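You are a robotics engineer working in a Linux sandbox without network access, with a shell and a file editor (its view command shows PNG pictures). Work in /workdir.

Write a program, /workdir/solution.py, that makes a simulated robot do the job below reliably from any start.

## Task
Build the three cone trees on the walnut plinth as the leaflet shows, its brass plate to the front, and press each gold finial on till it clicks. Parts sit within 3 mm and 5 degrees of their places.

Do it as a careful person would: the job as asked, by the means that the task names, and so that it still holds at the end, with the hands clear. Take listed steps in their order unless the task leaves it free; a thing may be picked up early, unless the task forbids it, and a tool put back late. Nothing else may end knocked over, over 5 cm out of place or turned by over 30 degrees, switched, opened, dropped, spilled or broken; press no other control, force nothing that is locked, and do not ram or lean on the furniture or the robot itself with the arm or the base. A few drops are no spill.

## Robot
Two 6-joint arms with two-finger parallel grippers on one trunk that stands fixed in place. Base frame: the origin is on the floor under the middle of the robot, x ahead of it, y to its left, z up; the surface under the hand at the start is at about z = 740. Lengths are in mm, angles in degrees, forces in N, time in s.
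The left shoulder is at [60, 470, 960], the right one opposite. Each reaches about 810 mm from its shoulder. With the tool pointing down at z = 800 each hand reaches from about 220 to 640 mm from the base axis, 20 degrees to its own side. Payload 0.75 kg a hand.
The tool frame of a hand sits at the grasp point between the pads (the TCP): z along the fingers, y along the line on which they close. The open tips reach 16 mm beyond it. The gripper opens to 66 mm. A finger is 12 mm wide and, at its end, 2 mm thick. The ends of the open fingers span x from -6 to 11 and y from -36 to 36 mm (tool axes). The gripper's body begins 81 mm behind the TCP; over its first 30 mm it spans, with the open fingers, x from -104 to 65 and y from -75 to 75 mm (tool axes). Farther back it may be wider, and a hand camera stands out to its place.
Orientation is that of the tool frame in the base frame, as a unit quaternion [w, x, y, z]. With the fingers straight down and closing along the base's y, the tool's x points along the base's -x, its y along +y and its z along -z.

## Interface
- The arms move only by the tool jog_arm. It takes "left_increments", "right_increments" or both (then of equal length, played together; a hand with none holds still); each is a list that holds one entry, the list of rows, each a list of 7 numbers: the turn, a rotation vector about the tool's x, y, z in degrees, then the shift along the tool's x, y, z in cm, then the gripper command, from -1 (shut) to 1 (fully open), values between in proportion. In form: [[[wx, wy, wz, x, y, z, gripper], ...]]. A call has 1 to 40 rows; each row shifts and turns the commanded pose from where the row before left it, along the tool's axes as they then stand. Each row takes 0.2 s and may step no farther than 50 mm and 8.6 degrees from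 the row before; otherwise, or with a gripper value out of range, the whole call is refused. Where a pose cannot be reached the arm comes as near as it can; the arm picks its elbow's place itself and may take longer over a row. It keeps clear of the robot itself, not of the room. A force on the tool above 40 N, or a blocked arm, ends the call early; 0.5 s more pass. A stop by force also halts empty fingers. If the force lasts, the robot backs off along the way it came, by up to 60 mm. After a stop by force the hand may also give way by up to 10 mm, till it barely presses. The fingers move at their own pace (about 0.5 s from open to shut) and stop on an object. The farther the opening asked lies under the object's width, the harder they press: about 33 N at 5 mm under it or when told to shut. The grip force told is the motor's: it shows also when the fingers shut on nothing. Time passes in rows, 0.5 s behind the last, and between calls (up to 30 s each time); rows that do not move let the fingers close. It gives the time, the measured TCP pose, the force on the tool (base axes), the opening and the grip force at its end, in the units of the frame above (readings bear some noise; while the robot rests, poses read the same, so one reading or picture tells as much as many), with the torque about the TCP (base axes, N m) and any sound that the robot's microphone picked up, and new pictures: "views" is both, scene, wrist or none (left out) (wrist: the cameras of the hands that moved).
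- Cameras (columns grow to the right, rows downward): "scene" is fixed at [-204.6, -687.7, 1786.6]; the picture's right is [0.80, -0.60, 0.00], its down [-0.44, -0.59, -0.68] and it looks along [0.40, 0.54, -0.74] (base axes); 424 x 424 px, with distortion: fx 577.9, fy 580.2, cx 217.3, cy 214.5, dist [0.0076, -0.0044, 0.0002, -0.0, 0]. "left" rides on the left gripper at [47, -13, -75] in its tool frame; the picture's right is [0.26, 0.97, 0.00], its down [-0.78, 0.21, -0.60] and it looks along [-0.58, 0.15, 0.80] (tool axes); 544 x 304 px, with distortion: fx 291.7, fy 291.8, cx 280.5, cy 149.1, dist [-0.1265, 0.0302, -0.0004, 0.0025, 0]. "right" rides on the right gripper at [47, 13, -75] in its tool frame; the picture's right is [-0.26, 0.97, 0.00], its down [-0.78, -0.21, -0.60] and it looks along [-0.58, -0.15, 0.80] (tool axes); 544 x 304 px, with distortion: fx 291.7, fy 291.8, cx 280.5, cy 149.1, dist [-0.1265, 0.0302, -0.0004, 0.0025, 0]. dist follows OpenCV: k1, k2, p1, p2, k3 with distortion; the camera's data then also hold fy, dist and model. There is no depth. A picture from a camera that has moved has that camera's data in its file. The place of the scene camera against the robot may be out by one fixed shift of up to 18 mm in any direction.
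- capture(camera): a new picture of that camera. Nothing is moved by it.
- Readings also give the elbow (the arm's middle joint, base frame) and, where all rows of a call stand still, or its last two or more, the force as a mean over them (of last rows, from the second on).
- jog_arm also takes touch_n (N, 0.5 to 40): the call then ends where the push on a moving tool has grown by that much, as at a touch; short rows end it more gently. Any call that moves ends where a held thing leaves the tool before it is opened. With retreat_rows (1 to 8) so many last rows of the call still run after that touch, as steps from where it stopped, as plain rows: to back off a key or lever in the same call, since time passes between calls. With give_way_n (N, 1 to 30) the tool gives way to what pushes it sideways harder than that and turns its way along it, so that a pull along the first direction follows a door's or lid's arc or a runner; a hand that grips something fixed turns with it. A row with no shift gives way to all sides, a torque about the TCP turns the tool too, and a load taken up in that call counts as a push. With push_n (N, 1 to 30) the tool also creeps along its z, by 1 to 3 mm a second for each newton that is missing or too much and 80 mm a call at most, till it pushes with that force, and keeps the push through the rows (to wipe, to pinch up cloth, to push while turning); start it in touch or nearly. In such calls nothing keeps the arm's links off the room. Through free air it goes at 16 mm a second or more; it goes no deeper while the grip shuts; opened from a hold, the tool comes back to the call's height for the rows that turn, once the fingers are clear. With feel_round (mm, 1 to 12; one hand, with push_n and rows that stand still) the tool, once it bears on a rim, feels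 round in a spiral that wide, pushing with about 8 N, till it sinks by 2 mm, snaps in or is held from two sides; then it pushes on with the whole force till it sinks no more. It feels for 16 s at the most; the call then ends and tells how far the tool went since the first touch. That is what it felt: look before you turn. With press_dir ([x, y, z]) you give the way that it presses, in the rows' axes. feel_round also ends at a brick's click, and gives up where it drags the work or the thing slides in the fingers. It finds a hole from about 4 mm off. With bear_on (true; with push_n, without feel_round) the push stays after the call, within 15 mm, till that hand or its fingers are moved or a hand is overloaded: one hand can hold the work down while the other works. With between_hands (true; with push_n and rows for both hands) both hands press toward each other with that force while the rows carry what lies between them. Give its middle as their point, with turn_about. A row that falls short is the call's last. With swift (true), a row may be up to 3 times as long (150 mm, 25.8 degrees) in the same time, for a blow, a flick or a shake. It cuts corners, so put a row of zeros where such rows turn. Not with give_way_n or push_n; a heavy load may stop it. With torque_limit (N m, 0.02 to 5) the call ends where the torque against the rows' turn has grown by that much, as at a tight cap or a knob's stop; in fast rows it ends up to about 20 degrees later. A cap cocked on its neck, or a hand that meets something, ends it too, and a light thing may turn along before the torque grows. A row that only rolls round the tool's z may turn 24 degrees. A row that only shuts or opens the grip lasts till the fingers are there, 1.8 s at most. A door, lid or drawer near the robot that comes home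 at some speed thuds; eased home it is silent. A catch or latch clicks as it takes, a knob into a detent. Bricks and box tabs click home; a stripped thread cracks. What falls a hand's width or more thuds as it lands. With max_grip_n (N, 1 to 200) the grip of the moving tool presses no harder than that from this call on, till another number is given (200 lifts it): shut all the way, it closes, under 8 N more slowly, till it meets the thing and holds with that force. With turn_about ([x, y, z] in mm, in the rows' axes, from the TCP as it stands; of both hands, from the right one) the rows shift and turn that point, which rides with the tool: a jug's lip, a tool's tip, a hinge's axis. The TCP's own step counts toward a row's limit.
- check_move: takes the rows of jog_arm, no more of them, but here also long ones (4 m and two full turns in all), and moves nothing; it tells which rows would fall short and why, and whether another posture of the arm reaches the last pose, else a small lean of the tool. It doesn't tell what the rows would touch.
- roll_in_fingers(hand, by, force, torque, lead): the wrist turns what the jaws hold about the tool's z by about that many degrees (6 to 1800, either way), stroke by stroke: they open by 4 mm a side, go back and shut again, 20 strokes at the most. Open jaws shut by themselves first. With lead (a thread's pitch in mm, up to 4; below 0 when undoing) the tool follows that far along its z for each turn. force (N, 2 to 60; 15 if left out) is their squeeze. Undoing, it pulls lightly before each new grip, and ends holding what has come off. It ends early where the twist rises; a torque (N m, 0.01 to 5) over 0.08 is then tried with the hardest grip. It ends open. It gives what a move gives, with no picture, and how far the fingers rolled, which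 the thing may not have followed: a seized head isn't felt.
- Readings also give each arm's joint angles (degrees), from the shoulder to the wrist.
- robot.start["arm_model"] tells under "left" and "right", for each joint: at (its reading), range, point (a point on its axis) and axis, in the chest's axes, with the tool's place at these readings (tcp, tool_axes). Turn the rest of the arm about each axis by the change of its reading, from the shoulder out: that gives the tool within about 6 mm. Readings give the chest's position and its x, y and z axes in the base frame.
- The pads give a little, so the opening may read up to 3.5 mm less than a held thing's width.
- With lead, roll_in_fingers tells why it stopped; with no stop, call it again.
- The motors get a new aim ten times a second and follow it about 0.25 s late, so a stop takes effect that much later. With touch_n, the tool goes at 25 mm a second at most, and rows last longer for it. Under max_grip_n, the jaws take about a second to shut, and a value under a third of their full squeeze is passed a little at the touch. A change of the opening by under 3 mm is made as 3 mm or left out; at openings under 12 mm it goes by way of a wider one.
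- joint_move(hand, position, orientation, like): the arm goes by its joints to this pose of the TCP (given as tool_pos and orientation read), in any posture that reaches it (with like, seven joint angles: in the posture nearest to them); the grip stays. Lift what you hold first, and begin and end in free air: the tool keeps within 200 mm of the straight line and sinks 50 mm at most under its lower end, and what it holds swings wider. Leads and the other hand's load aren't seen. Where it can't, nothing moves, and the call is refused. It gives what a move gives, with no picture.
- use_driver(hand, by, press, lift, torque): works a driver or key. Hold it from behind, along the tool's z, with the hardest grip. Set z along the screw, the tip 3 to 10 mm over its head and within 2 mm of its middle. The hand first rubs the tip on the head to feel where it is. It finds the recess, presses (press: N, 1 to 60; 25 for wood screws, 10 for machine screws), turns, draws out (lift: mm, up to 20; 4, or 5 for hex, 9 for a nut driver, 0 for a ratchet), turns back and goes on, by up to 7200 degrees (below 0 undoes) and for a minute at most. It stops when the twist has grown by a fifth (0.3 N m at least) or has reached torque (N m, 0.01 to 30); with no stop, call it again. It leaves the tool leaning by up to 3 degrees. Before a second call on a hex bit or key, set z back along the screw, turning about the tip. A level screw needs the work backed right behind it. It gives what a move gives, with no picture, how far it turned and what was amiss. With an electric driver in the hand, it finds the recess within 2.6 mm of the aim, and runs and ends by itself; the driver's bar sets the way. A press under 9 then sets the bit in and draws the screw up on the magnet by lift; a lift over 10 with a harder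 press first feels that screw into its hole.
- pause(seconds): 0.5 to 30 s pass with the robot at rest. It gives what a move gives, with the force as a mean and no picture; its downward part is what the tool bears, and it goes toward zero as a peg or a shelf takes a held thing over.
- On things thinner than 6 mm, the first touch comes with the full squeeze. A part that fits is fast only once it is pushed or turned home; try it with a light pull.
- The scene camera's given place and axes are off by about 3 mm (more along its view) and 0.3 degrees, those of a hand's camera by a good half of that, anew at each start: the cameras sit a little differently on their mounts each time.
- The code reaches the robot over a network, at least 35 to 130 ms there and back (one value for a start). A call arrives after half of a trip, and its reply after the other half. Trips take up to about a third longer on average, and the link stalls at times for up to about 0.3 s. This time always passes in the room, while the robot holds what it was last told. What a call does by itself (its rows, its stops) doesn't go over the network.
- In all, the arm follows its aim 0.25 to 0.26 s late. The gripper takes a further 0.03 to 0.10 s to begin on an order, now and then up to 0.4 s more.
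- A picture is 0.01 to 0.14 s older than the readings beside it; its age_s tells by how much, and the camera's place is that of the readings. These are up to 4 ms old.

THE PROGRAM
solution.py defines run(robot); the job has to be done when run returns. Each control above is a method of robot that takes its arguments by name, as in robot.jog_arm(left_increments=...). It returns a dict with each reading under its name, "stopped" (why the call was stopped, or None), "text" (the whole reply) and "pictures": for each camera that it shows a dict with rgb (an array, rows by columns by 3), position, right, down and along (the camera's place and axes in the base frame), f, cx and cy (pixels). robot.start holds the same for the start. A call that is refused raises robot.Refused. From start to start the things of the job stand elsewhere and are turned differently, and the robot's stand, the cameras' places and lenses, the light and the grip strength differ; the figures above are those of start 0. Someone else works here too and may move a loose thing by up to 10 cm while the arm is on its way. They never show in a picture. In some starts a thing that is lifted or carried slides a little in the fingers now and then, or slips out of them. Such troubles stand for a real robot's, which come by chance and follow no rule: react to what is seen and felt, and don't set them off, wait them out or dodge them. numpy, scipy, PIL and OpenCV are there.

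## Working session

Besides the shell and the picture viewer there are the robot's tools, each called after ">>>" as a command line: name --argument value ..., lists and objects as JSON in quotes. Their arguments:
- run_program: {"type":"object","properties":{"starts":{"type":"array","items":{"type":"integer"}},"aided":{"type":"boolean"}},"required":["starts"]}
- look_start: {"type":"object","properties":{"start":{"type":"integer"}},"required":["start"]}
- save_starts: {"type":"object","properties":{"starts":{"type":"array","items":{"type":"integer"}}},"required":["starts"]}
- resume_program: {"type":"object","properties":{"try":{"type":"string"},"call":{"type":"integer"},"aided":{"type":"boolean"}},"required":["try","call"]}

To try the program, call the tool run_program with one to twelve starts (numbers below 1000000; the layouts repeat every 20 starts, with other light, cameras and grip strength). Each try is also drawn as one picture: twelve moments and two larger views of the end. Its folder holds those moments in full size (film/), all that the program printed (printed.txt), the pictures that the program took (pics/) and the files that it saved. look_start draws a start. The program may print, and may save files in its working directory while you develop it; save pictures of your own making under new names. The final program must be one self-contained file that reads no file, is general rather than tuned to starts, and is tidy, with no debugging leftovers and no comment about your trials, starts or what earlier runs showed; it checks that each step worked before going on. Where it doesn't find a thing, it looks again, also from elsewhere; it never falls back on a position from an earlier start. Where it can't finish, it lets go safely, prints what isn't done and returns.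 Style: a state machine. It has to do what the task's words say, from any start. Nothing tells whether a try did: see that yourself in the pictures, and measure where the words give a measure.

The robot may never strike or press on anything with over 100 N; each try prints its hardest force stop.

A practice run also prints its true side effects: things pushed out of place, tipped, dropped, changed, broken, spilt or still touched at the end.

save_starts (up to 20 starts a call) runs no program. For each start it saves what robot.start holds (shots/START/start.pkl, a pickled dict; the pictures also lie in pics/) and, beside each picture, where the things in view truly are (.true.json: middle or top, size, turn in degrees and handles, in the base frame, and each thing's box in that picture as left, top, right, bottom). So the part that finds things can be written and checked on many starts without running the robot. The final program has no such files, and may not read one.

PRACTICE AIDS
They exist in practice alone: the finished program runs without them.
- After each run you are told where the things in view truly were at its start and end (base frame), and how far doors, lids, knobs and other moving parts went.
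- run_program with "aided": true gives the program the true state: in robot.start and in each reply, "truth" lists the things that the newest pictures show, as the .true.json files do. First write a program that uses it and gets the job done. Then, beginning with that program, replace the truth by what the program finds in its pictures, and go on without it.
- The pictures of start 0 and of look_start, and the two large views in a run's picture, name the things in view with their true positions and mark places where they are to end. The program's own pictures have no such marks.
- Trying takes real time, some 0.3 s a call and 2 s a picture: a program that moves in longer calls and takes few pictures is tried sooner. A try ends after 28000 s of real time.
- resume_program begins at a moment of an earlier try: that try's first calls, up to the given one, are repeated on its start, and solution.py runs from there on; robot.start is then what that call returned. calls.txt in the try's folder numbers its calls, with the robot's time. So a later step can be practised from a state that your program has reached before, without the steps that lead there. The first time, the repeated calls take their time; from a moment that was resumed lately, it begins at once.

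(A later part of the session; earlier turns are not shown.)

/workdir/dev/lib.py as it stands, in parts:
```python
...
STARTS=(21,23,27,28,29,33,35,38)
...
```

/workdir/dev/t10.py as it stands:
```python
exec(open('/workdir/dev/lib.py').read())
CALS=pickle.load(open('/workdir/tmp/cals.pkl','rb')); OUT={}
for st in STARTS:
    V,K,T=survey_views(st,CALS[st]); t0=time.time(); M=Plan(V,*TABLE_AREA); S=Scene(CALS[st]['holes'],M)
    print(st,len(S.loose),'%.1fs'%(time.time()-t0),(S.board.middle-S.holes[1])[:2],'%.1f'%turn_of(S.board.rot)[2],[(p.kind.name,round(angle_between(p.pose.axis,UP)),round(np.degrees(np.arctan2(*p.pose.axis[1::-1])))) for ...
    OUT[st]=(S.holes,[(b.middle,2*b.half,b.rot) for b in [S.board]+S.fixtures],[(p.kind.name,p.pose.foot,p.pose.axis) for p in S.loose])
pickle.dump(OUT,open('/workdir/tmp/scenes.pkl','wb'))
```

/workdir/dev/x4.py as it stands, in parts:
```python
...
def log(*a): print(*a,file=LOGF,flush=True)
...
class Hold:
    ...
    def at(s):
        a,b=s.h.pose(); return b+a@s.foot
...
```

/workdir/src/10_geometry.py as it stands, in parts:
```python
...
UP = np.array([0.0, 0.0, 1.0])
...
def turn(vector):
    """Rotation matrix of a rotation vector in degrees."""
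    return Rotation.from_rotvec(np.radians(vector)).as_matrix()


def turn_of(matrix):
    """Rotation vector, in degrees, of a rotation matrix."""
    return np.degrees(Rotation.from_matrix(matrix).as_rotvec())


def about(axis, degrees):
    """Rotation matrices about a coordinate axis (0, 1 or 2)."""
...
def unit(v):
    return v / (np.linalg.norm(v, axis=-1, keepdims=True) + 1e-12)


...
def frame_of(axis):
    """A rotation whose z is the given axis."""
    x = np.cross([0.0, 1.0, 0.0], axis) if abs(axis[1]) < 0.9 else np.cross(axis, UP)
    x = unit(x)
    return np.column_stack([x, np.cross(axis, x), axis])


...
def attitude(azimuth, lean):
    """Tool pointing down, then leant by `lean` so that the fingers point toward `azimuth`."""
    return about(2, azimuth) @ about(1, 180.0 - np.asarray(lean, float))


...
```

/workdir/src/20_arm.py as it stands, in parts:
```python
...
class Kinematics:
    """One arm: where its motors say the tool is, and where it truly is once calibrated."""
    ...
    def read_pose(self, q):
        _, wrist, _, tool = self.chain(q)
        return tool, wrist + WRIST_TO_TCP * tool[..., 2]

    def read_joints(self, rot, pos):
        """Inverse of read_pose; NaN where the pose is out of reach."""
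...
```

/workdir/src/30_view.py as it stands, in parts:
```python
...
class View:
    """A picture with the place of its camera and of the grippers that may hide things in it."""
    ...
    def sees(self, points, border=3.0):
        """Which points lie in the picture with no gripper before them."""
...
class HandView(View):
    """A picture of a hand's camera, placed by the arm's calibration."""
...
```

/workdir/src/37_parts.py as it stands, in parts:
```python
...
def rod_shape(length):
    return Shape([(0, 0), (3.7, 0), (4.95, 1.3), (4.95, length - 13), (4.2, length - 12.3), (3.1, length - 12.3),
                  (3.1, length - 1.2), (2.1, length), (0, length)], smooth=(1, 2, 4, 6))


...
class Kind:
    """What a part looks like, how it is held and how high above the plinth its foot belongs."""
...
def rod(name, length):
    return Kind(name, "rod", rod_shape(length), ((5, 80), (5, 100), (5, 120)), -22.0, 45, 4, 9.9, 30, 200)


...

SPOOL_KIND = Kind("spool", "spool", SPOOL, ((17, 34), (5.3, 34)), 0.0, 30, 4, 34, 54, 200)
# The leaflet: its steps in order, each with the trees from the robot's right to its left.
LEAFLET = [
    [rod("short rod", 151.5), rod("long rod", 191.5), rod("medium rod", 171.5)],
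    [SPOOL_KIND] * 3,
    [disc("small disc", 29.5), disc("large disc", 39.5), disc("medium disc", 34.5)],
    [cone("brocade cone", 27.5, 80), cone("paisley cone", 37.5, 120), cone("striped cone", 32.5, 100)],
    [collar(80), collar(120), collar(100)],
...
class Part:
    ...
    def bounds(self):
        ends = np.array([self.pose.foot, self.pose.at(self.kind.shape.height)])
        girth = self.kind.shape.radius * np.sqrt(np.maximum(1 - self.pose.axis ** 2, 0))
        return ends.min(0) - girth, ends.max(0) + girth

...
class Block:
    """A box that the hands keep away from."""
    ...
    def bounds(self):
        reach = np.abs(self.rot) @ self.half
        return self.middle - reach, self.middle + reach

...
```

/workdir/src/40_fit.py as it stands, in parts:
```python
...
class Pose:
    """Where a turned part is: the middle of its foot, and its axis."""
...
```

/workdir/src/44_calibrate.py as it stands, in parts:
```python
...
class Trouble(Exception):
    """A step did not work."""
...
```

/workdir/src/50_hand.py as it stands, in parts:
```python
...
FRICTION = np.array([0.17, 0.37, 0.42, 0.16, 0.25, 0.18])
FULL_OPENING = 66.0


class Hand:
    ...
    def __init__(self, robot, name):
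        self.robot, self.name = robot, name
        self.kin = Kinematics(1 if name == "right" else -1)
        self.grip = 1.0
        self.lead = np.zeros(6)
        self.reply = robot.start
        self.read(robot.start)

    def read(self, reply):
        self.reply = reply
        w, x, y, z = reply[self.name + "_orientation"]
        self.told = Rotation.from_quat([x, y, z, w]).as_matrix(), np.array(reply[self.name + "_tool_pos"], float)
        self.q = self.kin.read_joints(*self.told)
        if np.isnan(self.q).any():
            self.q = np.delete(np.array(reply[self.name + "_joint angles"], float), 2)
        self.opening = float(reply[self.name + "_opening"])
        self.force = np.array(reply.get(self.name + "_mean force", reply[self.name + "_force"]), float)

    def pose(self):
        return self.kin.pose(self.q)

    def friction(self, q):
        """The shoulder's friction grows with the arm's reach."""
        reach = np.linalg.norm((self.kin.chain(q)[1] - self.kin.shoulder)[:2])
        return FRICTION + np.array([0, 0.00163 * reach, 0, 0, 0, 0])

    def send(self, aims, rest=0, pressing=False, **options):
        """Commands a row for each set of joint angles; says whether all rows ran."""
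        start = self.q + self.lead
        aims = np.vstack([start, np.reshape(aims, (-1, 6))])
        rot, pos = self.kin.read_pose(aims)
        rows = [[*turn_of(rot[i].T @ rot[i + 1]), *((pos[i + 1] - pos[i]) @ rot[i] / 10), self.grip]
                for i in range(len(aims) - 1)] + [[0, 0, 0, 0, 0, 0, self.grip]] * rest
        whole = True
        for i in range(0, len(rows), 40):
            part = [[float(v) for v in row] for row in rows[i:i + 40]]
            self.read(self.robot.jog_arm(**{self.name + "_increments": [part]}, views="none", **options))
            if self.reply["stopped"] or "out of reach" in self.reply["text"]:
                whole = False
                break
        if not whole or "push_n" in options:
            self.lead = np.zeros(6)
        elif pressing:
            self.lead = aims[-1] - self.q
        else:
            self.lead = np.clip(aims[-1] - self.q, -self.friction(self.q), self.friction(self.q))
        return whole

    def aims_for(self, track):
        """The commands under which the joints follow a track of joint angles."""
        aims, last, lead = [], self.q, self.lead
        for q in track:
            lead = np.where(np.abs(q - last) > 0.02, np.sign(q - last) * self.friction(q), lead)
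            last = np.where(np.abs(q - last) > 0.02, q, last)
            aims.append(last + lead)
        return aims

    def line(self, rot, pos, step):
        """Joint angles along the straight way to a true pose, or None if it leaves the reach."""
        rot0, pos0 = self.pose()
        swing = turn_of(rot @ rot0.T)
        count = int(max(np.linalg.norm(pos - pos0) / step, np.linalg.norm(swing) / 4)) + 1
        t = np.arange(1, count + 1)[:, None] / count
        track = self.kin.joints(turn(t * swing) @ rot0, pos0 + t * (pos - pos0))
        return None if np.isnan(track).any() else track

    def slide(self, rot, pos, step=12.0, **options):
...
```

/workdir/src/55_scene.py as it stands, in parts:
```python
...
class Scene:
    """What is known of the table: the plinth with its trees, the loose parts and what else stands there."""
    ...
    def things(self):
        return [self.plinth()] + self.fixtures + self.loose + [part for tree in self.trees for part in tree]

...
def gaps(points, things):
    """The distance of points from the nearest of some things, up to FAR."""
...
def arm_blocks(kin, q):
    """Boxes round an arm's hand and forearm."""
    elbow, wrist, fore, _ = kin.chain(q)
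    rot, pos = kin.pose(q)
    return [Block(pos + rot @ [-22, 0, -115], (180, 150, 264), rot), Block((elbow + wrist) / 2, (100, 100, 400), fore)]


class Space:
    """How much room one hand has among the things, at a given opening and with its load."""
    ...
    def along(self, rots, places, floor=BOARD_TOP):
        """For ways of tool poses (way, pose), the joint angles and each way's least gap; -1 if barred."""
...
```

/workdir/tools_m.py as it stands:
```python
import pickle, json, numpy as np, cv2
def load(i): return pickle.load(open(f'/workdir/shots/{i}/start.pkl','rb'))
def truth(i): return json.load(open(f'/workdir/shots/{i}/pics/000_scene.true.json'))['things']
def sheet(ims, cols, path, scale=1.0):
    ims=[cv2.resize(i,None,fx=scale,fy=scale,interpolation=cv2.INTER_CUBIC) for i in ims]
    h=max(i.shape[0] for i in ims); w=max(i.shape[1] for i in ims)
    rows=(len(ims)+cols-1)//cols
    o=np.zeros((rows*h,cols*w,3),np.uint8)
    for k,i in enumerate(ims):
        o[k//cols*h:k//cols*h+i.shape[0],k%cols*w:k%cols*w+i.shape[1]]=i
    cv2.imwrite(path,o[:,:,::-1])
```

```bash
cd /workdir
ls runs/0{04,05,11}_start0; cat dev/base.py | sed -n 25,65p; cat dev/e9.py | head -30
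```

```text
runs/004_start0:
calls.txt
film
film.png
log.pkl
pics
printed.txt
solution.py

runs/005_start0:
calls.txt
film
film.png
log.pkl
pics
printed.txt
solution.py

runs/011_start0:
calls.txt
film
film.png
log.txt
out.pkl
pics
printed.txt
solution.py
            rows.append([*map(float,w/n),*map(float,Rc.T@(p-p0)/n/10),s.g[h]]); Rc=Rc@rv(w/n)
        rows+=[[0,0,0,0,0,0,s.g[h]]]*hold
        for k in range(0,len(rows),40):
            s.last=s.r.jog_arm(**{h+'_increments':[rows[k:k+40]]},views=views if k+40>=len(rows) else 'none',**kw)
        s.cmd[h]=(R,p)
        Rm,pm=s.pose(h)
        LOG.append((tag,(h,R,p),dict(s.last)))
        print(tag,h,'t',s.last['t'],'cmd',p,'err',pm-p,vr(Rm@R.T),'F',s.last[h+'_force'],'o',s.last[h+'_opening'],s.last[h+'_grasp_force'],s.last['stopped'] or '')
        return s.last
    def cap(s,c,tag=''):
        r=s.r.capture(camera=c); LOG.append((tag,(c,),dict(r))); return r
def dump():
    pickle.dump(LOG,open('log.pkl','wb'))
SIDE={'left':-1,'right':1}
def Rz(a): c,s=np.cos(np.radians(a)),np.sin(np.radians(a)); return np.array([[c,-s,0],[s,c,0],[0,0,1.]])
def Ry(a): c,s=np.cos(np.radians(a)),np.sin(np.radians(a)); return np.array([[c,0,s],[0,1,0],[-s,0,c]])
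def fk(h,q):
    s=SIDE[h]; q=[q[0],q[1],*q[3:]] if len(q)==7 else q
    R=Rz(s*q[0])@Ry(q[1]); p=np.array([60,-470*s,960.])+R@[59.55,0,300]
    R=R@Ry(q[2]); p=p+R@[0,0,300]
    R=R@Rz(s*q[3])@Ry(q[4])@Rz(s*q[5])
    return R,p+R@[0,0,199.7]
def ik(h,R,p):
    s=SIDE[h]; w=p-199.7*R[:,2]-[60,-470*s,960.]
    a=np.degrees(np.arctan2(w[1],w[0])); d=np.linalg.norm(w); L=np.hypot(59.55,300)
    if d>598 or d<150: return None
    b=np.degrees(np.arctan2(np.hypot(w[0],w[1]),w[2]))
    u=b-np.degrees(np.arccos((L*L+d*d-9e4)/(2*L*d))); f=b+np.degrees(np.arccos((9e4+d*d-L*L)/(600*d)))
    q2=u-11.23
    M=(Rz(a)@Ry(f)).T@R
    q5=np.degrees(np.arctan2(M[1,2],M[0,2])); q6=np.degrees(np.arccos(M[2,2])); q7=np.degrees(np.arctan2(M[2,1],-M[2,0]))
    q=np.array([s*a,q2,f-q2,s*q5,q6,s*q7])
    if not(-100<q[1]<68 and abs(q[3])<120 and 8<q[4]<122 and abs(q[5])<170): return None
    return q
def path_ok(h,A,B):
    w=vr(A[0].T@B[0]); last=None
    for t in np.linspace(0,1,15):
        q=ik(h,A[0]@rv(w*t),A[1]+t*(B[1]-A[1]))
        if q is None or (last is not None and np.abs(q-last).max()>40): return False
        last=q
    return True
def run(robot):
    H=hands(robot); out=[]; rng=np.random.default_rng(0)
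    go(H['left'],0,0,[300,400,1050]); go(H['right'],0,0,[300,-400,1050])
    for name,s in (('right',1),('left',-1)):
        h=H[name]; h.kin.cal=CAL_START*0
        cmd=h.q+h.lead
        def raw(qs,tag):
            nonlocal cmd
            h.lead=cmd-h.q; ok=h.send(qs); cmd=np.array(qs[-1]); out.append((name,tag,cmd.copy(),h.q.copy(),ok))
        for az,lean,p in ((5,35,[355,-115,1000]),(20,35,[450,100,1000]),(60,0,[280,-300,1000]),(30,20,[400,-50,1050])):
            q=h.kin.joints(attitude(az*s,lean),np.array(p)*[1.,s,1])
            if np.isnan(q).any(): continue
            n=int(abs(q-cmd).max()/2.5)+1; raw([cmd+(q-cmd)*k/n for k in range(1,n+1)],'go')
            for rep in range(3):
                sg=rng.choice([-1,1],6)
                for k in (1,-1):
                    raw([cmd+(q+k*sg*[1,2.2,1.3,1.3,1.3,1.3]-cmd)*t/3 for t in (1,2,3)],k*sg)
        q=h.kin.joints(attitude(0,0),np.array([300,-400*s,1050.])); n=int(abs(q-cmd).max()/2.5)+1; raw([cmd+(q-cmd)*k/n for k in range(1,n+1)],'go')
        h.lead=cmd-h.q
    pickle.dump(out,open('out.pkl','wb'))
```

```bash
cd /workdir && cat > dev/t12.py <<'E'
exec(open('/workdir/dev/lib.py').read())
for h,s in (('left',-1),('right',1)):
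  K=Kinematics(s); X=[];Y=[]
  for run in ('004_start0','004_start6','004_start13','005_start0'):
    for tag,c,r in pickle.load(open(f'/workdir/runs/{run}/log.pkl','rb')):
        if len(c)!=3 or c[0]!=h or r['stopped'] or 'reach' in r['text']: continue
        w,x,y,z=r[h+'_orientation']; q=K.read_joints(Rotation.from_quat([x,y,z,w]).as_matrix(),np.array(r[h+'_tool_pos'])); qc=K.read_joints(c[1],c[2])
        if np.isnan(q+qc).any() or abs(qc-q).max()>3 or q[4]<25: continue
        R,p=K.read_pose(q); R2,p2=K.read_pose(q+1e-3*np.eye(6)); J=np.hstack([(p2-p)/1000,np.radians(turn_of(R2@R.T))])/np.radians(1e-3)
        X.append(qc-q); Y.append(J@np.r_[r[h+'_force'],r[h+'_torque']])
  X=np.array(X);Y=np.array(Y); print(h,len(X))
  for j in range(6):
      A=np.c_[X[:,j],np.ones(len(X))]; k=np.linalg.lstsq(A,Y[:,j],rcond=None)[0]; print('  j',j+1,'Nm/deg %.3f off %.2f  res %.3f  sd %.3f'%(k[0],k[1],np.std(Y[:,j]-A@k),Y[:,j].std()))
E
python3 dev/t12.py
```

```text
Traceback (most recent call last):
  File "/workdir/dev/t12.py", line 6, in <module>
    if len(c)!=3 or c[0]!=h or r['stopped'] or 'reach' in r['text']: continue
       ~~~^^^
TypeError: object of type 'NoneType' has no len()
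```

```bash
cd /workdir && sed -i 's/if len(c)!=3/if c is None or len(c)!=3/' dev/t12.py && python3 dev/t12.py
```

```text
left 98
  j 1 Nm/deg -0.933 off 0.17  res 0.546  sd 0.608
  j 2 Nm/deg 0.067 off 0.50  res 0.945  sd 0.947
  j 3 Nm/deg -1.614 off 0.62  res 2.592  sd 2.771
  j 4 Nm/deg -0.172 off -0.06  res 0.186  sd 0.198
  j 5 Nm/deg -0.321 off 0.14  res 1.923  sd 1.927
  j 6 Nm/deg -0.024 off -0.00  res 0.032  sd 0.033
right 160
  j 1 Nm/deg -0.354 off 0.03  res 0.341  sd 0.353
  j 2 Nm/deg -0.112 off 0.34  res 0.967  sd 0.972
  j 3 Nm/deg -2.785 off -0.07  res 2.043  sd 2.542
  j 4 Nm/deg -0.179 off -0.05  res 0.151  sd 0.163
  j 5 Nm/deg -0.310 off 0.06  res 1.603  sd 1.607
  j 6 Nm/deg -0.024 off 0.01  res 0.037  sd 0.038
```

```bash
cd /workdir
cat > src/60_plan.py <<'E'


# ----------------------------------------------------------------------------- choosing postures

AZIMUTHS = np.arange(-180, 180, 10.0)
LEANS = (35, 25, 45, 55, 70, 90)
STAND_OFF = 65.0
HOVER = 25.0
PAD_MIDDLE = 3.0


def way_cost(q, gap):
    """Prefers room, and postures away from full stretch and from the joints' limits."""
    q = np.nan_to_num(q)
    excess = [(38 - q[..., 2]) / 10, (32 - q[..., 4]) / 9, (q[..., 4] - 105) / 9, np.abs(q[..., 3]) / 70,
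              (np.abs(q[..., 5]) - 130) / 25]
    strain = sum(np.maximum(term, 0) ** 2 for term in excess).max(1)
    return np.where(gap >= 2.5, strain + (np.maximum(12 - gap, 0) / 4) ** 2, np.inf)


def grip_pose(part, rot):
    """Where the tool stands when it grips a part with that rotation."""
    return part.pose.at(part.kind.grip) - rot @ [PAD_MIDDLE, 0, part.kind.depth]


def planned_load(kind, lean):
    """A part as it would sit in the fingers, in the tool's axes."""
    axis = UP @ attitude(0, lean)
    return Part(kind, Pose([PAD_MIDDLE, 0, kind.depth] - kind.grip * axis, axis))


def upright_turns(load):
    """For each azimuth the tool's rotation that stands the load upright."""
    forward = unit(np.cross([0, 1, 0], load.pose.axis))
    return about(2, AZIMUTHS) @ np.array([forward, np.cross(load.pose.axis, forward), load.pose.axis])


def best_pick(kin, things, part, lean):
    """The cost of the best way to pick a part up, and its turn about the part's axis."""
    rots = frame_of(part.pose.axis) @ attitude(AZIMUTHS, lean)
    places = grip_pose(part, rots)[:, None]
    floor = BOARD_TOP if part.bounds()[0][2] > BOARD_TOP - 3 else TABLE_TOP
    ways = places - np.array([0, 0.4, 1])[:, None] * STAND_OFF * rots[:, None, :, 2]
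    cost = way_cost(*Space(kin, things, part.kind.opening).along(rots[:, None], ways, floor))
    others = [thing for thing in things if thing is not part]
    lifts = places + np.array([[0, 0, 20], [0, 0, 45]])
    cost += 0.5 * way_cost(*Space(kin, others, part.kind.width).along(rots[:, None], lifts, floor))
    return cost.min(), rots[cost.argmin()]


def best_seating(kin, things, load, seat, entry):
    """The cost of the best way to lower a load from entry to seat, and the tool's rotation."""
    rots = upright_turns(load)
    places = np.linspace(entry + HOVER * UP, seat, 5) - (rots @ load.pose.foot)[:, None]
    retreat = places[:, -1:] - np.array([[0.4], [1]]) * STAND_OFF * rots[:, None, :, 2]
    ways = np.concatenate([places, retreat], 1)
    cost = way_cost(*Space(kin, things, load.kind.opening).along(rots[:, None], ways))
    return cost.min(), rots[cost.argmin()]


def vantages(space, eye, marks, rots, spots, start, count, ignoring=()):
    """Postures from which the hand's camera sees the marks from different sides.

    eye is a view in the tool's axes; spots are places in those axes at which to have the
    first mark."""
    rots, spots = np.repeat(rots, len(spots), 0), np.tile(spots, (len(rots), 1))
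    places = marks[0] - (rots @ spots[..., None])[..., 0]
    seen = eye.sees((marks - places[:, None]) @ rots, 8).mean(1)
    keep = np.flatnonzero(seen > 0.5)
    q, gap = space.along(rots[keep, None], places[keep, None])
    keep, q, gap = keep[gap > 12], q[gap > 12], gap[gap > 12]
    if not len(keep):
        return []
    eyes = places[keep] + rots[keep] @ eye.eye
    lines = marks + np.linspace(0.05, 0.8, 16)[:, None, None, None] * (eyes[:, None] - marks)
    hidden = (gaps(lines, [thing for thing in space.things if thing not in ignoring]) < 1).any(0).mean(1)
    ranges = np.linalg.norm(eyes - marks[0], axis=1)
    effort = np.linalg.norm((q[:, 0] - start) * JOINT_LEVERS, axis=1)
    cost = 12 * (1 - seen[keep] + hidden) + 0.5 * way_cost(q, gap - 8) + ranges / 100 + effort / 300
    bearings, chosen = unit(eyes - marks[0]), []
    for _ in range(count):
        best = cost.argmin()
        chosen.append(q[best, 0])
        apart = np.degrees(np.arccos(np.clip(bearings @ bearings[best], -1, 1)))
        cost = cost + (np.maximum(40 - apart, 0) / 16) ** 2
    return chosen
E
python3 - <<'E'
s=open('/workdir/src/50_hand.py').read()
s=s.replace('''FULL_OPENING = 66.0
''','''STIFFNESS = np.radians([43.0, 265.0, 227.0, 10.0, 37.0, 10.4])
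FULL_OPENING = 66.0
''')
s=s.replace('''        self.reply = robot.start
        self.read(robot.start)
''','''        self.heard = []
        self.mounts = []
        self.read(robot.start)
''')
s=s.replace('''        self.force = np.array(reply.get(self.name + "_mean force", reply[self.name + "_force"]), float)
''','''        self.heard += [line for line in reply["text"].splitlines() if line.startswith("heard")]
''')
s=s.replace('''    def friction(self, q):''','''    def picture(self):
        """A new picture; each also tells once more how the camera is given to sit on the tool."""
        picture = self.robot.capture(camera=self.name)["pictures"][self.name]
        view, (rot, pos) = View(picture), self.told
        self.mounts.append((rot.T @ view.rot, (view.eye - pos) @ rot))
        return picture

    def fix_mount(self):
        rots, places = zip(*self.mounts)
        self.kin.mount = Rotation.from_matrix(rots).mean().as_matrix(), np.mean(places, 0)

    def look(self):
        view = HandView(self.picture(), self.kin, self.opening)
        self.q = view.q
        return view

    def friction(self, q):''')
a=s.index('    def send(')
s=s[:a]+'''    def send(self, aims, rest=0, pressing=False, **options):
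        """Commands a row for each set of joint angles."""
        aims = np.vstack([self.q + self.lead, np.reshape(aims, (-1, 6))])
        rot, pos = self.kin.read_pose(aims)
        rows = [[*turn_of(rot[i].T @ rot[i + 1]), *((pos[i + 1] - pos[i]) @ rot[i] / 10), self.grip]
                for i in range(len(aims) - 1)] + [[0, 0, 0, 0, 0, 0, self.grip]] * rest
        for i in range(0, len(rows), 40):
            part = [[float(v) for v in row] for row in rows[i:i + 40]]
            self.read(self.robot.jog_arm(**{self.name + "_increments": [part]}, views="none", **options))
            if self.reply["stopped"] or "out of reach" in self.reply["text"]:
                self.lead = np.zeros(6)
                raise Trouble(f"the {self.name} arm stopped early: {self.reply['stopped'] or 'out of reach'}")
        self.lead = aims[-1] - self.q
        if not pressing:
            self.lead = np.clip(self.lead, -self.friction(self.q), self.friction(self.q))

    def aims_for(self, track):
        """The commands under which the joints follow a track of joint angles."""
        aims, last = [], self.q
        lead = np.clip(self.lead, -self.friction(last), self.friction(last))
        for q in track:
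            lead = np.where(np.abs(q - last) > 0.02, np.sign(q - last) * self.friction(q), lead)
            last = np.where(np.abs(q - last) > 0.02, q, last)
            aims.append(last + lead)
        return aims

    def joints(self, rot, pos):
        q = self.kin.joints(rot, pos)
        if np.isnan(q).any():
            raise Trouble(f"a place is out of the {self.name} arm's reach")
        return q

    def slide(self, rot, pos, step=12.0, **options):
        """Moves the tool along the straight way to a true pose."""
        rot0, pos0 = self.pose()
        swing = turn_of(rot @ rot0.T)
        count = int(max(np.linalg.norm(pos - pos0) / step, np.linalg.norm(swing) / 4)) + 1
        t = np.arange(1, count + 1)[:, None] / count
        self.send(self.aims_for(self.joints(turn(t * swing) @ rot0, pos0 + t * (pos - pos0))), **options)

    def settle(self, rot, pos, within, tries):
        """Corrects till the tool is at the pose."""
        for _ in range(tries):
            if np.linalg.norm(self.pose()[1] - pos) < within:
                break
            self.slide(rot, pos, step=4.0)

    def push(self, rot, pos, force, trim):
        """Leads the joints beyond a pose by what makes the tool push down with that force."""
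        q = self.joints(rot, pos)
        sinking = (pos[2] - self.kin.pose(q + 0.01 * np.eye(6))[1][:, 2]) / np.radians(0.01) / 1000
        aim = q + np.sign(self.joints(rot, pos - UP) - q) * self.friction(q) + force * sinking / STIFFNESS + trim
        self.ease_to(aim, pressing=True)

    def ease_to(self, aim, **options):
        last = self.q + self.lead
        count = int(np.linalg.norm((aim - last) * JOINT_LEVERS) / 8) + 1
        self.send(np.linspace(last, aim, count + 1)[1:], **options)

    def relax(self):
        """Stops pushing on whatever the tool touches."""
        self.ease_to(self.q)

    def travel(self, corners, pace=1.0):
        """Runs along straight lines in joint space, slowly at both ends."""
        corners = np.vstack([self.q, corners])
        fine = np.vstack([np.linspace(a, b, 60, endpoint=False) for a, b in zip(corners, corners[1:])] + [corners[-1]])
        rot, pos = self.kin.read_pose(fine)
        swing = np.linalg.norm(turn_of(np.swapaxes(rot[:-1], 1, 2) @ rot[1:]), axis=1)
        steps = np.maximum(np.linalg.norm(np.diff(pos, axis=0), axis=1), 5 * swing) + 1e-6
        done = np.cumsum(steps) - steps / 2
        speed = pace * np.minimum(32, 10 + 0.4 * np.minimum(done, steps.sum() - done))
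        clock = np.concatenate([[0], np.cumsum(steps / speed)])
        ticks = np.linspace(0, clock[-1], int(clock[-1]) + 2)[1:]
        self.send(self.aims_for(np.column_stack([np.interp(ticks, clock, angles) for angles in fine.T])))

    def set_opening(self, width, rest=2, **options):
        self.grip = float(np.clip(2 * width / FULL_OPENING - 1, -1, 1))
        self.send([], rest, **options)
'''
open('/workdir/src/50_hand.py','w').write(s)
s=open('/workdir/src/37_parts.py').read()
s=s.replace('''    return Kind(name, "rod", rod_shape(length), ((5, 80), (5, 100), (5, 120)), -22.0, 45, 4, 9.9, 30, 200)''','''    return Kind(name, "rod", rod_shape(length), (), -22.0, max(44, length - 132), 7, 9.9, 32, 200)''').replace('0.0, 30, 4, 34, 54, 200','0.0, 32, 8, 34, 54, 200')
open('/workdir/src/37_parts.py','w').write(s)
E
cat > dev/t13.py <<'E'
exec(open('/workdir/dev/lib.py').read())
SC=pickle.load(open('/workdir/tmp/scenes.pkl','rb')); KINDS={k.name:k for s in LEAFLET for k in s}
def mkscene(st):
    S=Scene.__new__(Scene); S.holes,B,P=SC[st]; B=[Block(*b) for b in B]; S.board=B[0]; S.fixtures=B[1:]; S.trees=[[],[],[]]; S.loose=[Part(KINDS[n],Pose(f,a)) for n,f,a in P]; return S
K=[Kinematics(-1),Kinematics(1)]
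park=[k.joints(attitude(0,0),np.array([280,-480*k.side,1070.])) for k in K]
if __name__=='__main__':
 for st in STARTS:
  S=mkscene(st); print(st,S.holes[1]); t0=time.time()
  for step in LEAFLET:
    o=[]; parts=sorted([p for p in S.loose if p.kind.role==step[0].role],key=lambda p:p.pose.foot[1])
    for i,k in enumerate(step):
        p=[p for p in parts if p.kind.name==k.name][0]; parts.remove(p); seat=S.holes[i]+k.seat*UP; entry=S.holes[i] if k.role=='rod' else S.trees[i][0].pose.at(S.trees[i][0].kind.shape.height)
        best=(np.inf,); pk=sk=np.inf
        for h in (0,1):
            th=S.things()+ROBOT_BODY+arm_blocks(K[1-h],park[1-h])
            for lean in LEANS:
                a,ra=best_pick(K[h],th,p,lean); b,rb=best_seating(K[h],[t for t in th if t is not p],planned_load(k,lean),seat+2*UP,entry); pk=min(pk,a); sk=min(sk,b)
                c=a+b+abs(lean-35)/10
                if c<best[0]: best=(c,'LR'[h],lean,a,b,np.degrees(np.arctan2(-rb[1,0],-rb[0,0])))
        o.append('%s%d %.1f+%.1f az%d'%best[1:] if len(best)>1 else 'NONE(%.1f,%.1f)'%(pk,sk))
        S.loose.remove(p); S.trees[i].append(Part(k,Pose(seat)))
    print('   %-7s'%step[0].role,' | '.join(o))
  print('   %.1fs'%(time.time()-t0))
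E
python3 dev/t13.py
```

```text
21 [ 412.84 -109.28  774.  ]
   rod     R35 1.3+0.2 az-70 | R35 1.2+0.2 az-59 | R35 1.1+0.3 az-29
   spool   R35 0.6+0.2 az140 | NONE(5.3,0.6) | L35 0.3+0.3 az-119
   disc    NONE(5.8,0.2) | L45 6.3+0.6 az-29 | R35 5.9+0.3 az-19
   cone    R35 1.3+0.2 az150 | R35 0.6+0.2 az70 | R35 0.8+0.1 az59
   collar  NONE(0.8,0.3) | L35 1.1+0.2 az-59 | L35 1.8+0.2 az-70
   finial  R25 0.7+0.0 az40 | R55 0.1+0.6 az-40 | R90 1.4+1.6 az160
   3.0s
23 [460.1   -9.79 774.  ]
   rod     R45 1.3+0.4 az-50 | L35 1.1+0.2 az-29 | R45 1.4+0.5 az29
   spool   L45 1.1+1.5 az-29 | L45 0.9+0.6 az0 | L35 0.4+0.3 az-130
   disc    L45 6.1+0.7 az-29 | L35 6.1+0.2 az-29 | L35 6.3+0.3 az-130
   cone    R35 0.8+0.2 az130 | R35 0.8+0.0 az50 | R45 0.8+0.3 az70
   collar  L55 2.8+1.0 az-20 | L35 1.1+0.1 az-50 | L35 1.3+0.4 az-130
   finial  R35 1.0+0.1 az59 | R35 0.3+0.0 az50 | R45 0.4+0.0 az50
   2.0s
27 [362.85  91.69 774.  ]
   rod     L35 1.4+0.3 az29 | L35 1.5+0.2 az-170 | L35 1.1+0.3 az-140
   spool   L35 2.8+0.3 az19 | L45 0.2+0.4 az-150 | L35 0.1+0.3 az-140
   disc    L35 6.4+0.3 az19 | L35 5.9+0.3 az-150 | L35 7.2+0.2 az-150
   cone    L35 0.4+0.2 az-80 | R35 0.7+0.0 az59 | L35 0.4+0.2 az-150
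   collar  L35 1.2+0.3 az19 | L35 3.5+0.3 az50 | L35 1.1+0.3 az-150
   finial  R45 0.4+0.4 az-29 | R35 0.7+0.0 az59 | R55 3.2+1.1 az80
   2.6s
28 [353.52 -14.41 774.  ]
   rod     L35 1.2+0.1 az-50 | R35 1.1+0.2 az-40 | R35 1.2+0.3 az19
   spool   R35 0.4+0.2 az160 | L45 1.9+0.5 az20 | NONE(inf,0.2)
   disc    L35 6.1+0.2 az-29 | L35 5.9+0.3 az19 | L35 6.8+0.2 az-160
   cone    R35 1.2+0.2 az160 | R35 0.6+0.1 az70 | R35 0.8+0.0 az59
   collar  L35 2.1+1.0 az-19 | L35 1.3+0.3 az-40 | L35 1.1+0.3 az-160
   finial  R35 0.6+0.2 az-59 | R25 1.3+0.0 az59 | R45 0.1+0.4 az29
   2.9s
29 [405.49  92.07 774.  ]
   rod     L35 1.2+0.3 az19 | L35 1.5+0.2 az-150 | L35 1.0+0.2 az-140
   spool   R35 0.4+0.3 az130 | L45 1.3+0.6 az29 | L35 0.4+0.2 az-150
   disc    L35 6.3+0.3 az-19 | L35 6.0+0.3 az29 | L35 7.2+0.2 az-150
   cone    L35 0.4+0.1 az-70 | R45 1.0+0.2 az40 | L45 0.6+0.4 az-140
   collar  L35 1.9+0.3 az-19 | L35 1.1+0.4 az50 | L35 1.3+0.3 az-150
   finial  R35 1.0+0.0 az59 | R35 0.5+0.0 az59 | R55 1.4+3.5 az80
   2.7s
33 [352.45  40.1  774.  ]
   rod     L35 1.3+0.3 az-90 | L35 1.5+0.2 az-160 | L35 0.9+0.2 az-150
   spool   R35 4.8+0.2 az160 | L35 0.7+2.9 az-150 | L35 0.7+0.2 az-150
   disc    L35 6.8+0.3 az-19 | L35 6.0+0.3 az29 | L35 7.2+0.2 az-160
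   cone    R35 1.1+0.2 az150 | R35 0.6+0.0 az59 | R45 1.0+0.5 az70
   collar  L35 1.1+0.3 az-19 | L35 1.5+0.4 az40 | L35 2.6+0.3 az-160
   finial  R35 1.0+0.2 az150 | R25 0.9+0.0 az59 | R45 0.7+0.0 az59
   2.7s
35 [400.95  41.73 774.  ]
   rod     L35 1.2+0.2 az-80 | L35 1.5+0.3 az-140 | L35 0.9+0.2 az-150
   spool   R35 0.3+0.2 az150 | R45 1.2+0.5 az0 | L35 0.6+0.2 az-150
   disc    L35 6.2+0.2 az-19 | L35 5.9+0.3 az29 | L35 6.9+0.2 az-150
   cone    R35 0.9+0.2 az140 | R35 0.7+0.0 az59 | R45 0.9+1.9 az70
   collar  L35 1.1+0.3 az-19 | L35 2.4+0.3 az-29 | L35 1.5+0.3 az-150
   finial  R35 1.4+0.2 az70 | R35 0.4+0.0 az59 | R45 1.1+0.0 az59
   2.6s
38 [ 404.62 -113.94  774.  ]
   rod     R35 1.4+0.2 az140 | R35 1.3+0.2 az-70 | R35 1.2+0.3 az-29
   spool   R35 0.7+0.2 az140 | L45 0.9+0.6 az-29 | R35 0.3+0.3 az-19
   disc    NONE(5.8,0.2) | L45 6.3+0.5 az-29 | R35 5.9+0.3 az-19
   cone    R35 1.4+0.2 az150 | R35 0.6+0.2 az70 | R35 0.8+0.1 az70
   collar  NONE(1.2,0.3) | L35 1.3+0.2 az-59 | L35 1.1+0.3 az-70
   finial  R35 0.4+0.2 az150 | R35 0.8+0.1 az40 | R35 1.8+0.0 az50
   2.6s
```

```bash
cd /workdir && wc -l src/*.py && cat src/10_geometry.py src/20_arm.py src/25_gripper.py
```

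```text
   88 src/10_geometry.py
   92 src/20_arm.py
   32 src/25_gripper.py
   91 src/30_view.py
   83 src/35_shape.py
  106 src/37_parts.py
  113 src/40_fit.py
   44 src/42_holes.py
  126 src/44_calibrate.py
  174 src/46_find.py
  134 src/50_hand.py
  144 src/55_scene.py
   86 src/60_plan.py
 1313 total
import copy
import dataclasses
import functools
import itertools

import numpy as np
import cv2
from scipy.optimize import least_squares
from scipy.sparse.csgraph import dijkstra
from scipy.spatial import ConvexHull
from scipy.spatial.transform import Rotation

UP = np.array([0.0, 0.0, 1.0])


# ----------------------------------------------------------------------------- geometry

def turn(vector):
    """Rotation matrix of a rotation vector in degrees."""
    return Rotation.from_rotvec(np.radians(vector)).as_matrix()


def turn_of(matrix):
    """Rotation vector, in degrees, of a rotation matrix."""
    return np.degrees(Rotation.from_matrix(matrix).as_rotvec())


def about(axis, degrees):
    """Rotation matrices about a coordinate axis (0, 1 or 2)."""
    a = np.radians(np.asarray(degrees, float))
    i, j = (axis + 1) % 3, (axis + 2) % 3
    m = np.zeros(a.shape + (3, 3))
    m[..., axis, axis] = 1
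    m[..., i, i] = m[..., j, j] = np.cos(a)
    m[..., j, i] = np.sin(a)
    m[..., i, j] = -np.sin(a)
    return m


def unit(v):
    return v / (np.linalg.norm(v, axis=-1, keepdims=True) + 1e-12)


def angle_between(a, b):
    return float(np.degrees(np.arccos(np.clip(unit(a) @ unit(b), -1, 1))))


def frame_of(axis):
    """A rotation whose z is the given axis."""
    x = np.cross([0.0, 1.0, 0.0], axis) if abs(axis[1]) < 0.9 else np.cross(axis, UP)
    x = unit(x)
    return np.column_stack([x, np.cross(axis, x), axis])


def heading(degrees):
    a = np.radians(degrees)
    return np.stack([np.cos(a), np.sin(a), np.zeros_like(a)], -1)


def attitude(azimuth, lean):
    """Tool pointing down, then leant by `lean` so that the fingers point toward `azimuth`."""
    return about(2, azimuth) @ about(1, 180.0 - np.asarray(lean, float))


class Solid:
    """A convex body, given by its corners."""

    def __init__(self, corners):
        hull = ConvexHull(np.asarray(corners, float))
        self.corners = hull.points[hull.vertices]
        self.planes = np.unique(np.round(hull.equations, 5), axis=0)

    def distance(self, points):
        """Signed distance of points, never overestimated."""
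        return (points @ self.planes[:, :3].T + self.planes[:, 3]).max(-1)

    def blocks(self, eye, points, grow=0.0):
        """Which of the sight lines from eye to the points pass through the body."""
        start = self.planes[:, :3] @ eye + self.planes[:, 3] - grow
        rate = (points - eye) @ self.planes[:, :3].T
        t = -start / np.where(np.abs(rate) < 1e-9, 1e-9, rate)
        enter = np.where(rate < 0, t, 0.0).max(-1)
        leave = np.where(rate >= 0, t, 1.0).min(-1)
        return np.maximum(enter, 0.0) < np.minimum(leave, 1.0)


def box(xs, ys, zs):
    return np.array([[x, y, z] for x in xs for y in ys for z in zs], float)


# ----------------------------------------------------------------------------- the arms

UPPER_ARM = np.array([59.55, 0.0, 300.0])
FOREARM = 300.0
WRIST_TO_TCP = 199.7
JOINT_LOW = np.array([-150.0, -95.0, 14.0, -115.0, 16.0, -168.0])
JOINT_HIGH = np.array([150.0, 66.0, 160.0, 115.0, 118.0, 168.0])
JOINT_LEVERS = np.array([9.0, 9.0, 7.0, 3.5, 4.0, 2.5])
# What a calibration holds: joint offsets, shift and tilt of the shoulder, turn and shift of
# the camera on its mount, and the sag of the wrist under the gripper's weight.
CAL_START = np.array([0.0] * 17 + [0.3])
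CAL_SPREAD = np.array([1, .5, .5, 3, 2, 3, 5, 5, 8, .3, .3, .15, .15, .15, 1.3, 1.3, 1.3, .15])


class Kinematics:
    """One arm: where its motors say the tool is, and where it truly is once calibrated."""

    def __init__(self, side):
        self.side = side
        self.shoulder = np.array([60.0, -470.0 * side, 960.0])
        self.cal = CAL_START.copy()
        self.mount = None

    def chain(self, q):
        """Elbow, wrist, forearm frame and tool rotation for joint angles."""
        s = self.side
        upper = about(2, s * q[..., 0]) @ about(1, q[..., 1])
        elbow = self.shoulder + upper @ UPPER_ARM
        fore = upper @ about(1, q[..., 2]) @ about(2, s * q[..., 3])
        tool = fore @ about(1, q[..., 4]) @ about(2, s * q[..., 5])
        return elbow, elbow + FOREARM * fore[..., 2], fore, tool

    def read_pose(self, q):
        _, wrist, _, tool = self.chain(q)
        return tool, wrist + WRIST_TO_TCP * tool[..., 2]

    def read_joints(self, rot, pos):
        """Inverse of read_pose; NaN where the pose is out of reach."""
        w = pos - WRIST_TO_TCP * rot[..., 2] - self.shoulder
        d, a, b = np.linalg.norm(w, axis=-1), np.linalg.norm(UPPER_ARM), FOREARM
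        azimuth = np.degrees(np.arctan2(w[..., 1], w[..., 0]))
        slope = np.degrees(np.arctan2(np.hypot(w[..., 0], w[..., 1]), w[..., 2]))
        with np.errstate(invalid="ignore"):
            upper = slope - np.degrees(np.arccos((a * a + d * d - b * b) / (2 * a * d)))
            fore = slope + np.degrees(np.arccos((b * b + d * d - a * a) / (2 * b * d)))
        upper = upper - np.degrees(np.arctan2(UPPER_ARM[0], UPPER_ARM[2]))
        m = np.swapaxes(about(2, azimuth) @ about(1, fore), -1, -2) @ rot
        roll = np.degrees(np.arctan2(m[..., 1, 2], m[..., 0, 2]))
        pitch = np.degrees(np.arccos(np.clip(m[..., 2, 2], -1, 1)))
        spin = np.degrees(np.arctan2(m[..., 2, 1], -m[..., 2, 0]))
        s = self.side
        return np.stack([s * azimuth, upper, fore - upper, s * roll, pitch, s * spin], -1)

    def joint_errors(self, q, cal):
        _, _, fore, tool = self.chain(q)
        moment = np.cross(tool @ np.array([-0.16, 0.0, 0.72]), -UP)
        axes = np.stack([self.side * fore[..., 2], fore[..., 1], self.side * tool[..., 2]], -2)
        sag = cal[17] * (axes @ moment[..., None])[..., 0]
        return cal[:6] + np.concatenate([np.zeros_like(sag), sag], -1)

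    def pose(self, q, cal=None):
        """True rotation and position of the tool."""
        cal = self.cal if cal is None else cal
        rot, pos = self.read_pose(q + self.joint_errors(q, cal))
        tilt = about(0, cal[9]) @ about(1, cal[10])
        return tilt @ rot, (pos - self.shoulder) @ tilt.T + self.shoulder + cal[6:9]

    def joints(self, rot, pos):
        """Inverse of pose; NaN where the pose is out of reach or near a joint's limit."""
        tilt = about(0, self.cal[9]) @ about(1, self.cal[10])
        pos = (pos - self.shoulder - self.cal[6:9]) @ tilt + self.shoulder
        q = self.read_joints(tilt.T @ rot, pos)
        q = q - self.joint_errors(q - self.cal[:6], self.cal)
        allowed = ((q > JOINT_LOW) & (q < JOINT_HIGH)).all(-1)
        return np.where(allowed[..., None], q, np.nan)

    def lens(self, cal=None):
        """True rotation and position of the camera in the tool's axes."""
        cal = self.cal if cal is None else cal
        return self.mount[0] @ turn(cal[11:14]), self.mount[1] + cal[14:17]

    def camera(self, q, cal=None):
        """True rotation and position of the camera."""
        (rot, pos), (lens_rot, lens_pos) = self.pose(q, cal), self.lens(cal)
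        return rot @ lens_rot, pos + rot @ lens_pos

    def joints_of(self, view):
        """The joint angles at which a picture was taken, from its camera's given place."""
        rot = view.rot @ self.mount[0].T
        return self.read_joints(rot, view.eye - rot @ self.mount[1])


@functools.lru_cache(maxsize=None)
def gripper_solids(opening, side):
    """The gripper as convex bodies in the tool's axes: the fingers first, then the body."""
    half = opening / 2
    bodies = []
    for s in (1, -1):
        sections = [((-1, 8), 0, 2, 16.5), ((-8, 12), 0, 9, 0), ((-24, 25), 3.5, 29, -35), ((-29, 29), 5, 29, -50)]
        bodies.append(np.vstack([box(xs, (s * (half + a), s * (half + b)), (z,)) for xs, a, b, z in sections]))
    bodies.append(box((-22, 21), (-half - 29, half + 29), (-73, -52)))
    bodies.append(box((-25, 23), (-75, 75), (-100, -73)))
    bodies.append(box((-40, 12), (-16, 16), (-135, -85)))
    bodies.append([[x, y, z] for x, z in ((-104, -96), (-64, -113), (-74, -135), (-112, -118), (-40, -135))
                   for y in (-22, 22)])
    bodies.append(box((23, 64), (13 * side - 11, 13 * side + 11), (-93, -71)))
    bodies.append(np.vstack([40 * heading(np.arange(0, 360, 45.0)) + z * UP for z in (-135, -230)]))
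    return [Solid(corners) for corners in bodies]


@functools.lru_cache(maxsize=None)
def gripper_points(opening, side):
    """Points spread over the gripper's outside: those of the fingers, and those of the body."""
    solids, groups = gripper_solids(opening, side), []
    for solid in solids:
        triangles = solid.corners[ConvexHull(solid.corners).simplices]
        shares = np.array([[a, b, 24 - a - b] for a in range(25) for b in range(25 - a)]) / 24
        points = (shares @ triangles).reshape(-1, 3)
        points = points[np.unique(np.floor(points / 10), axis=0, return_index=True)[1]]
        points = points[np.min([other.distance(points) for other in solids], 0) > -1]
        groups.append(np.vstack([solid.corners, points]))
    return np.vstack(groups[:2]), np.vstack(groups[2:])
```

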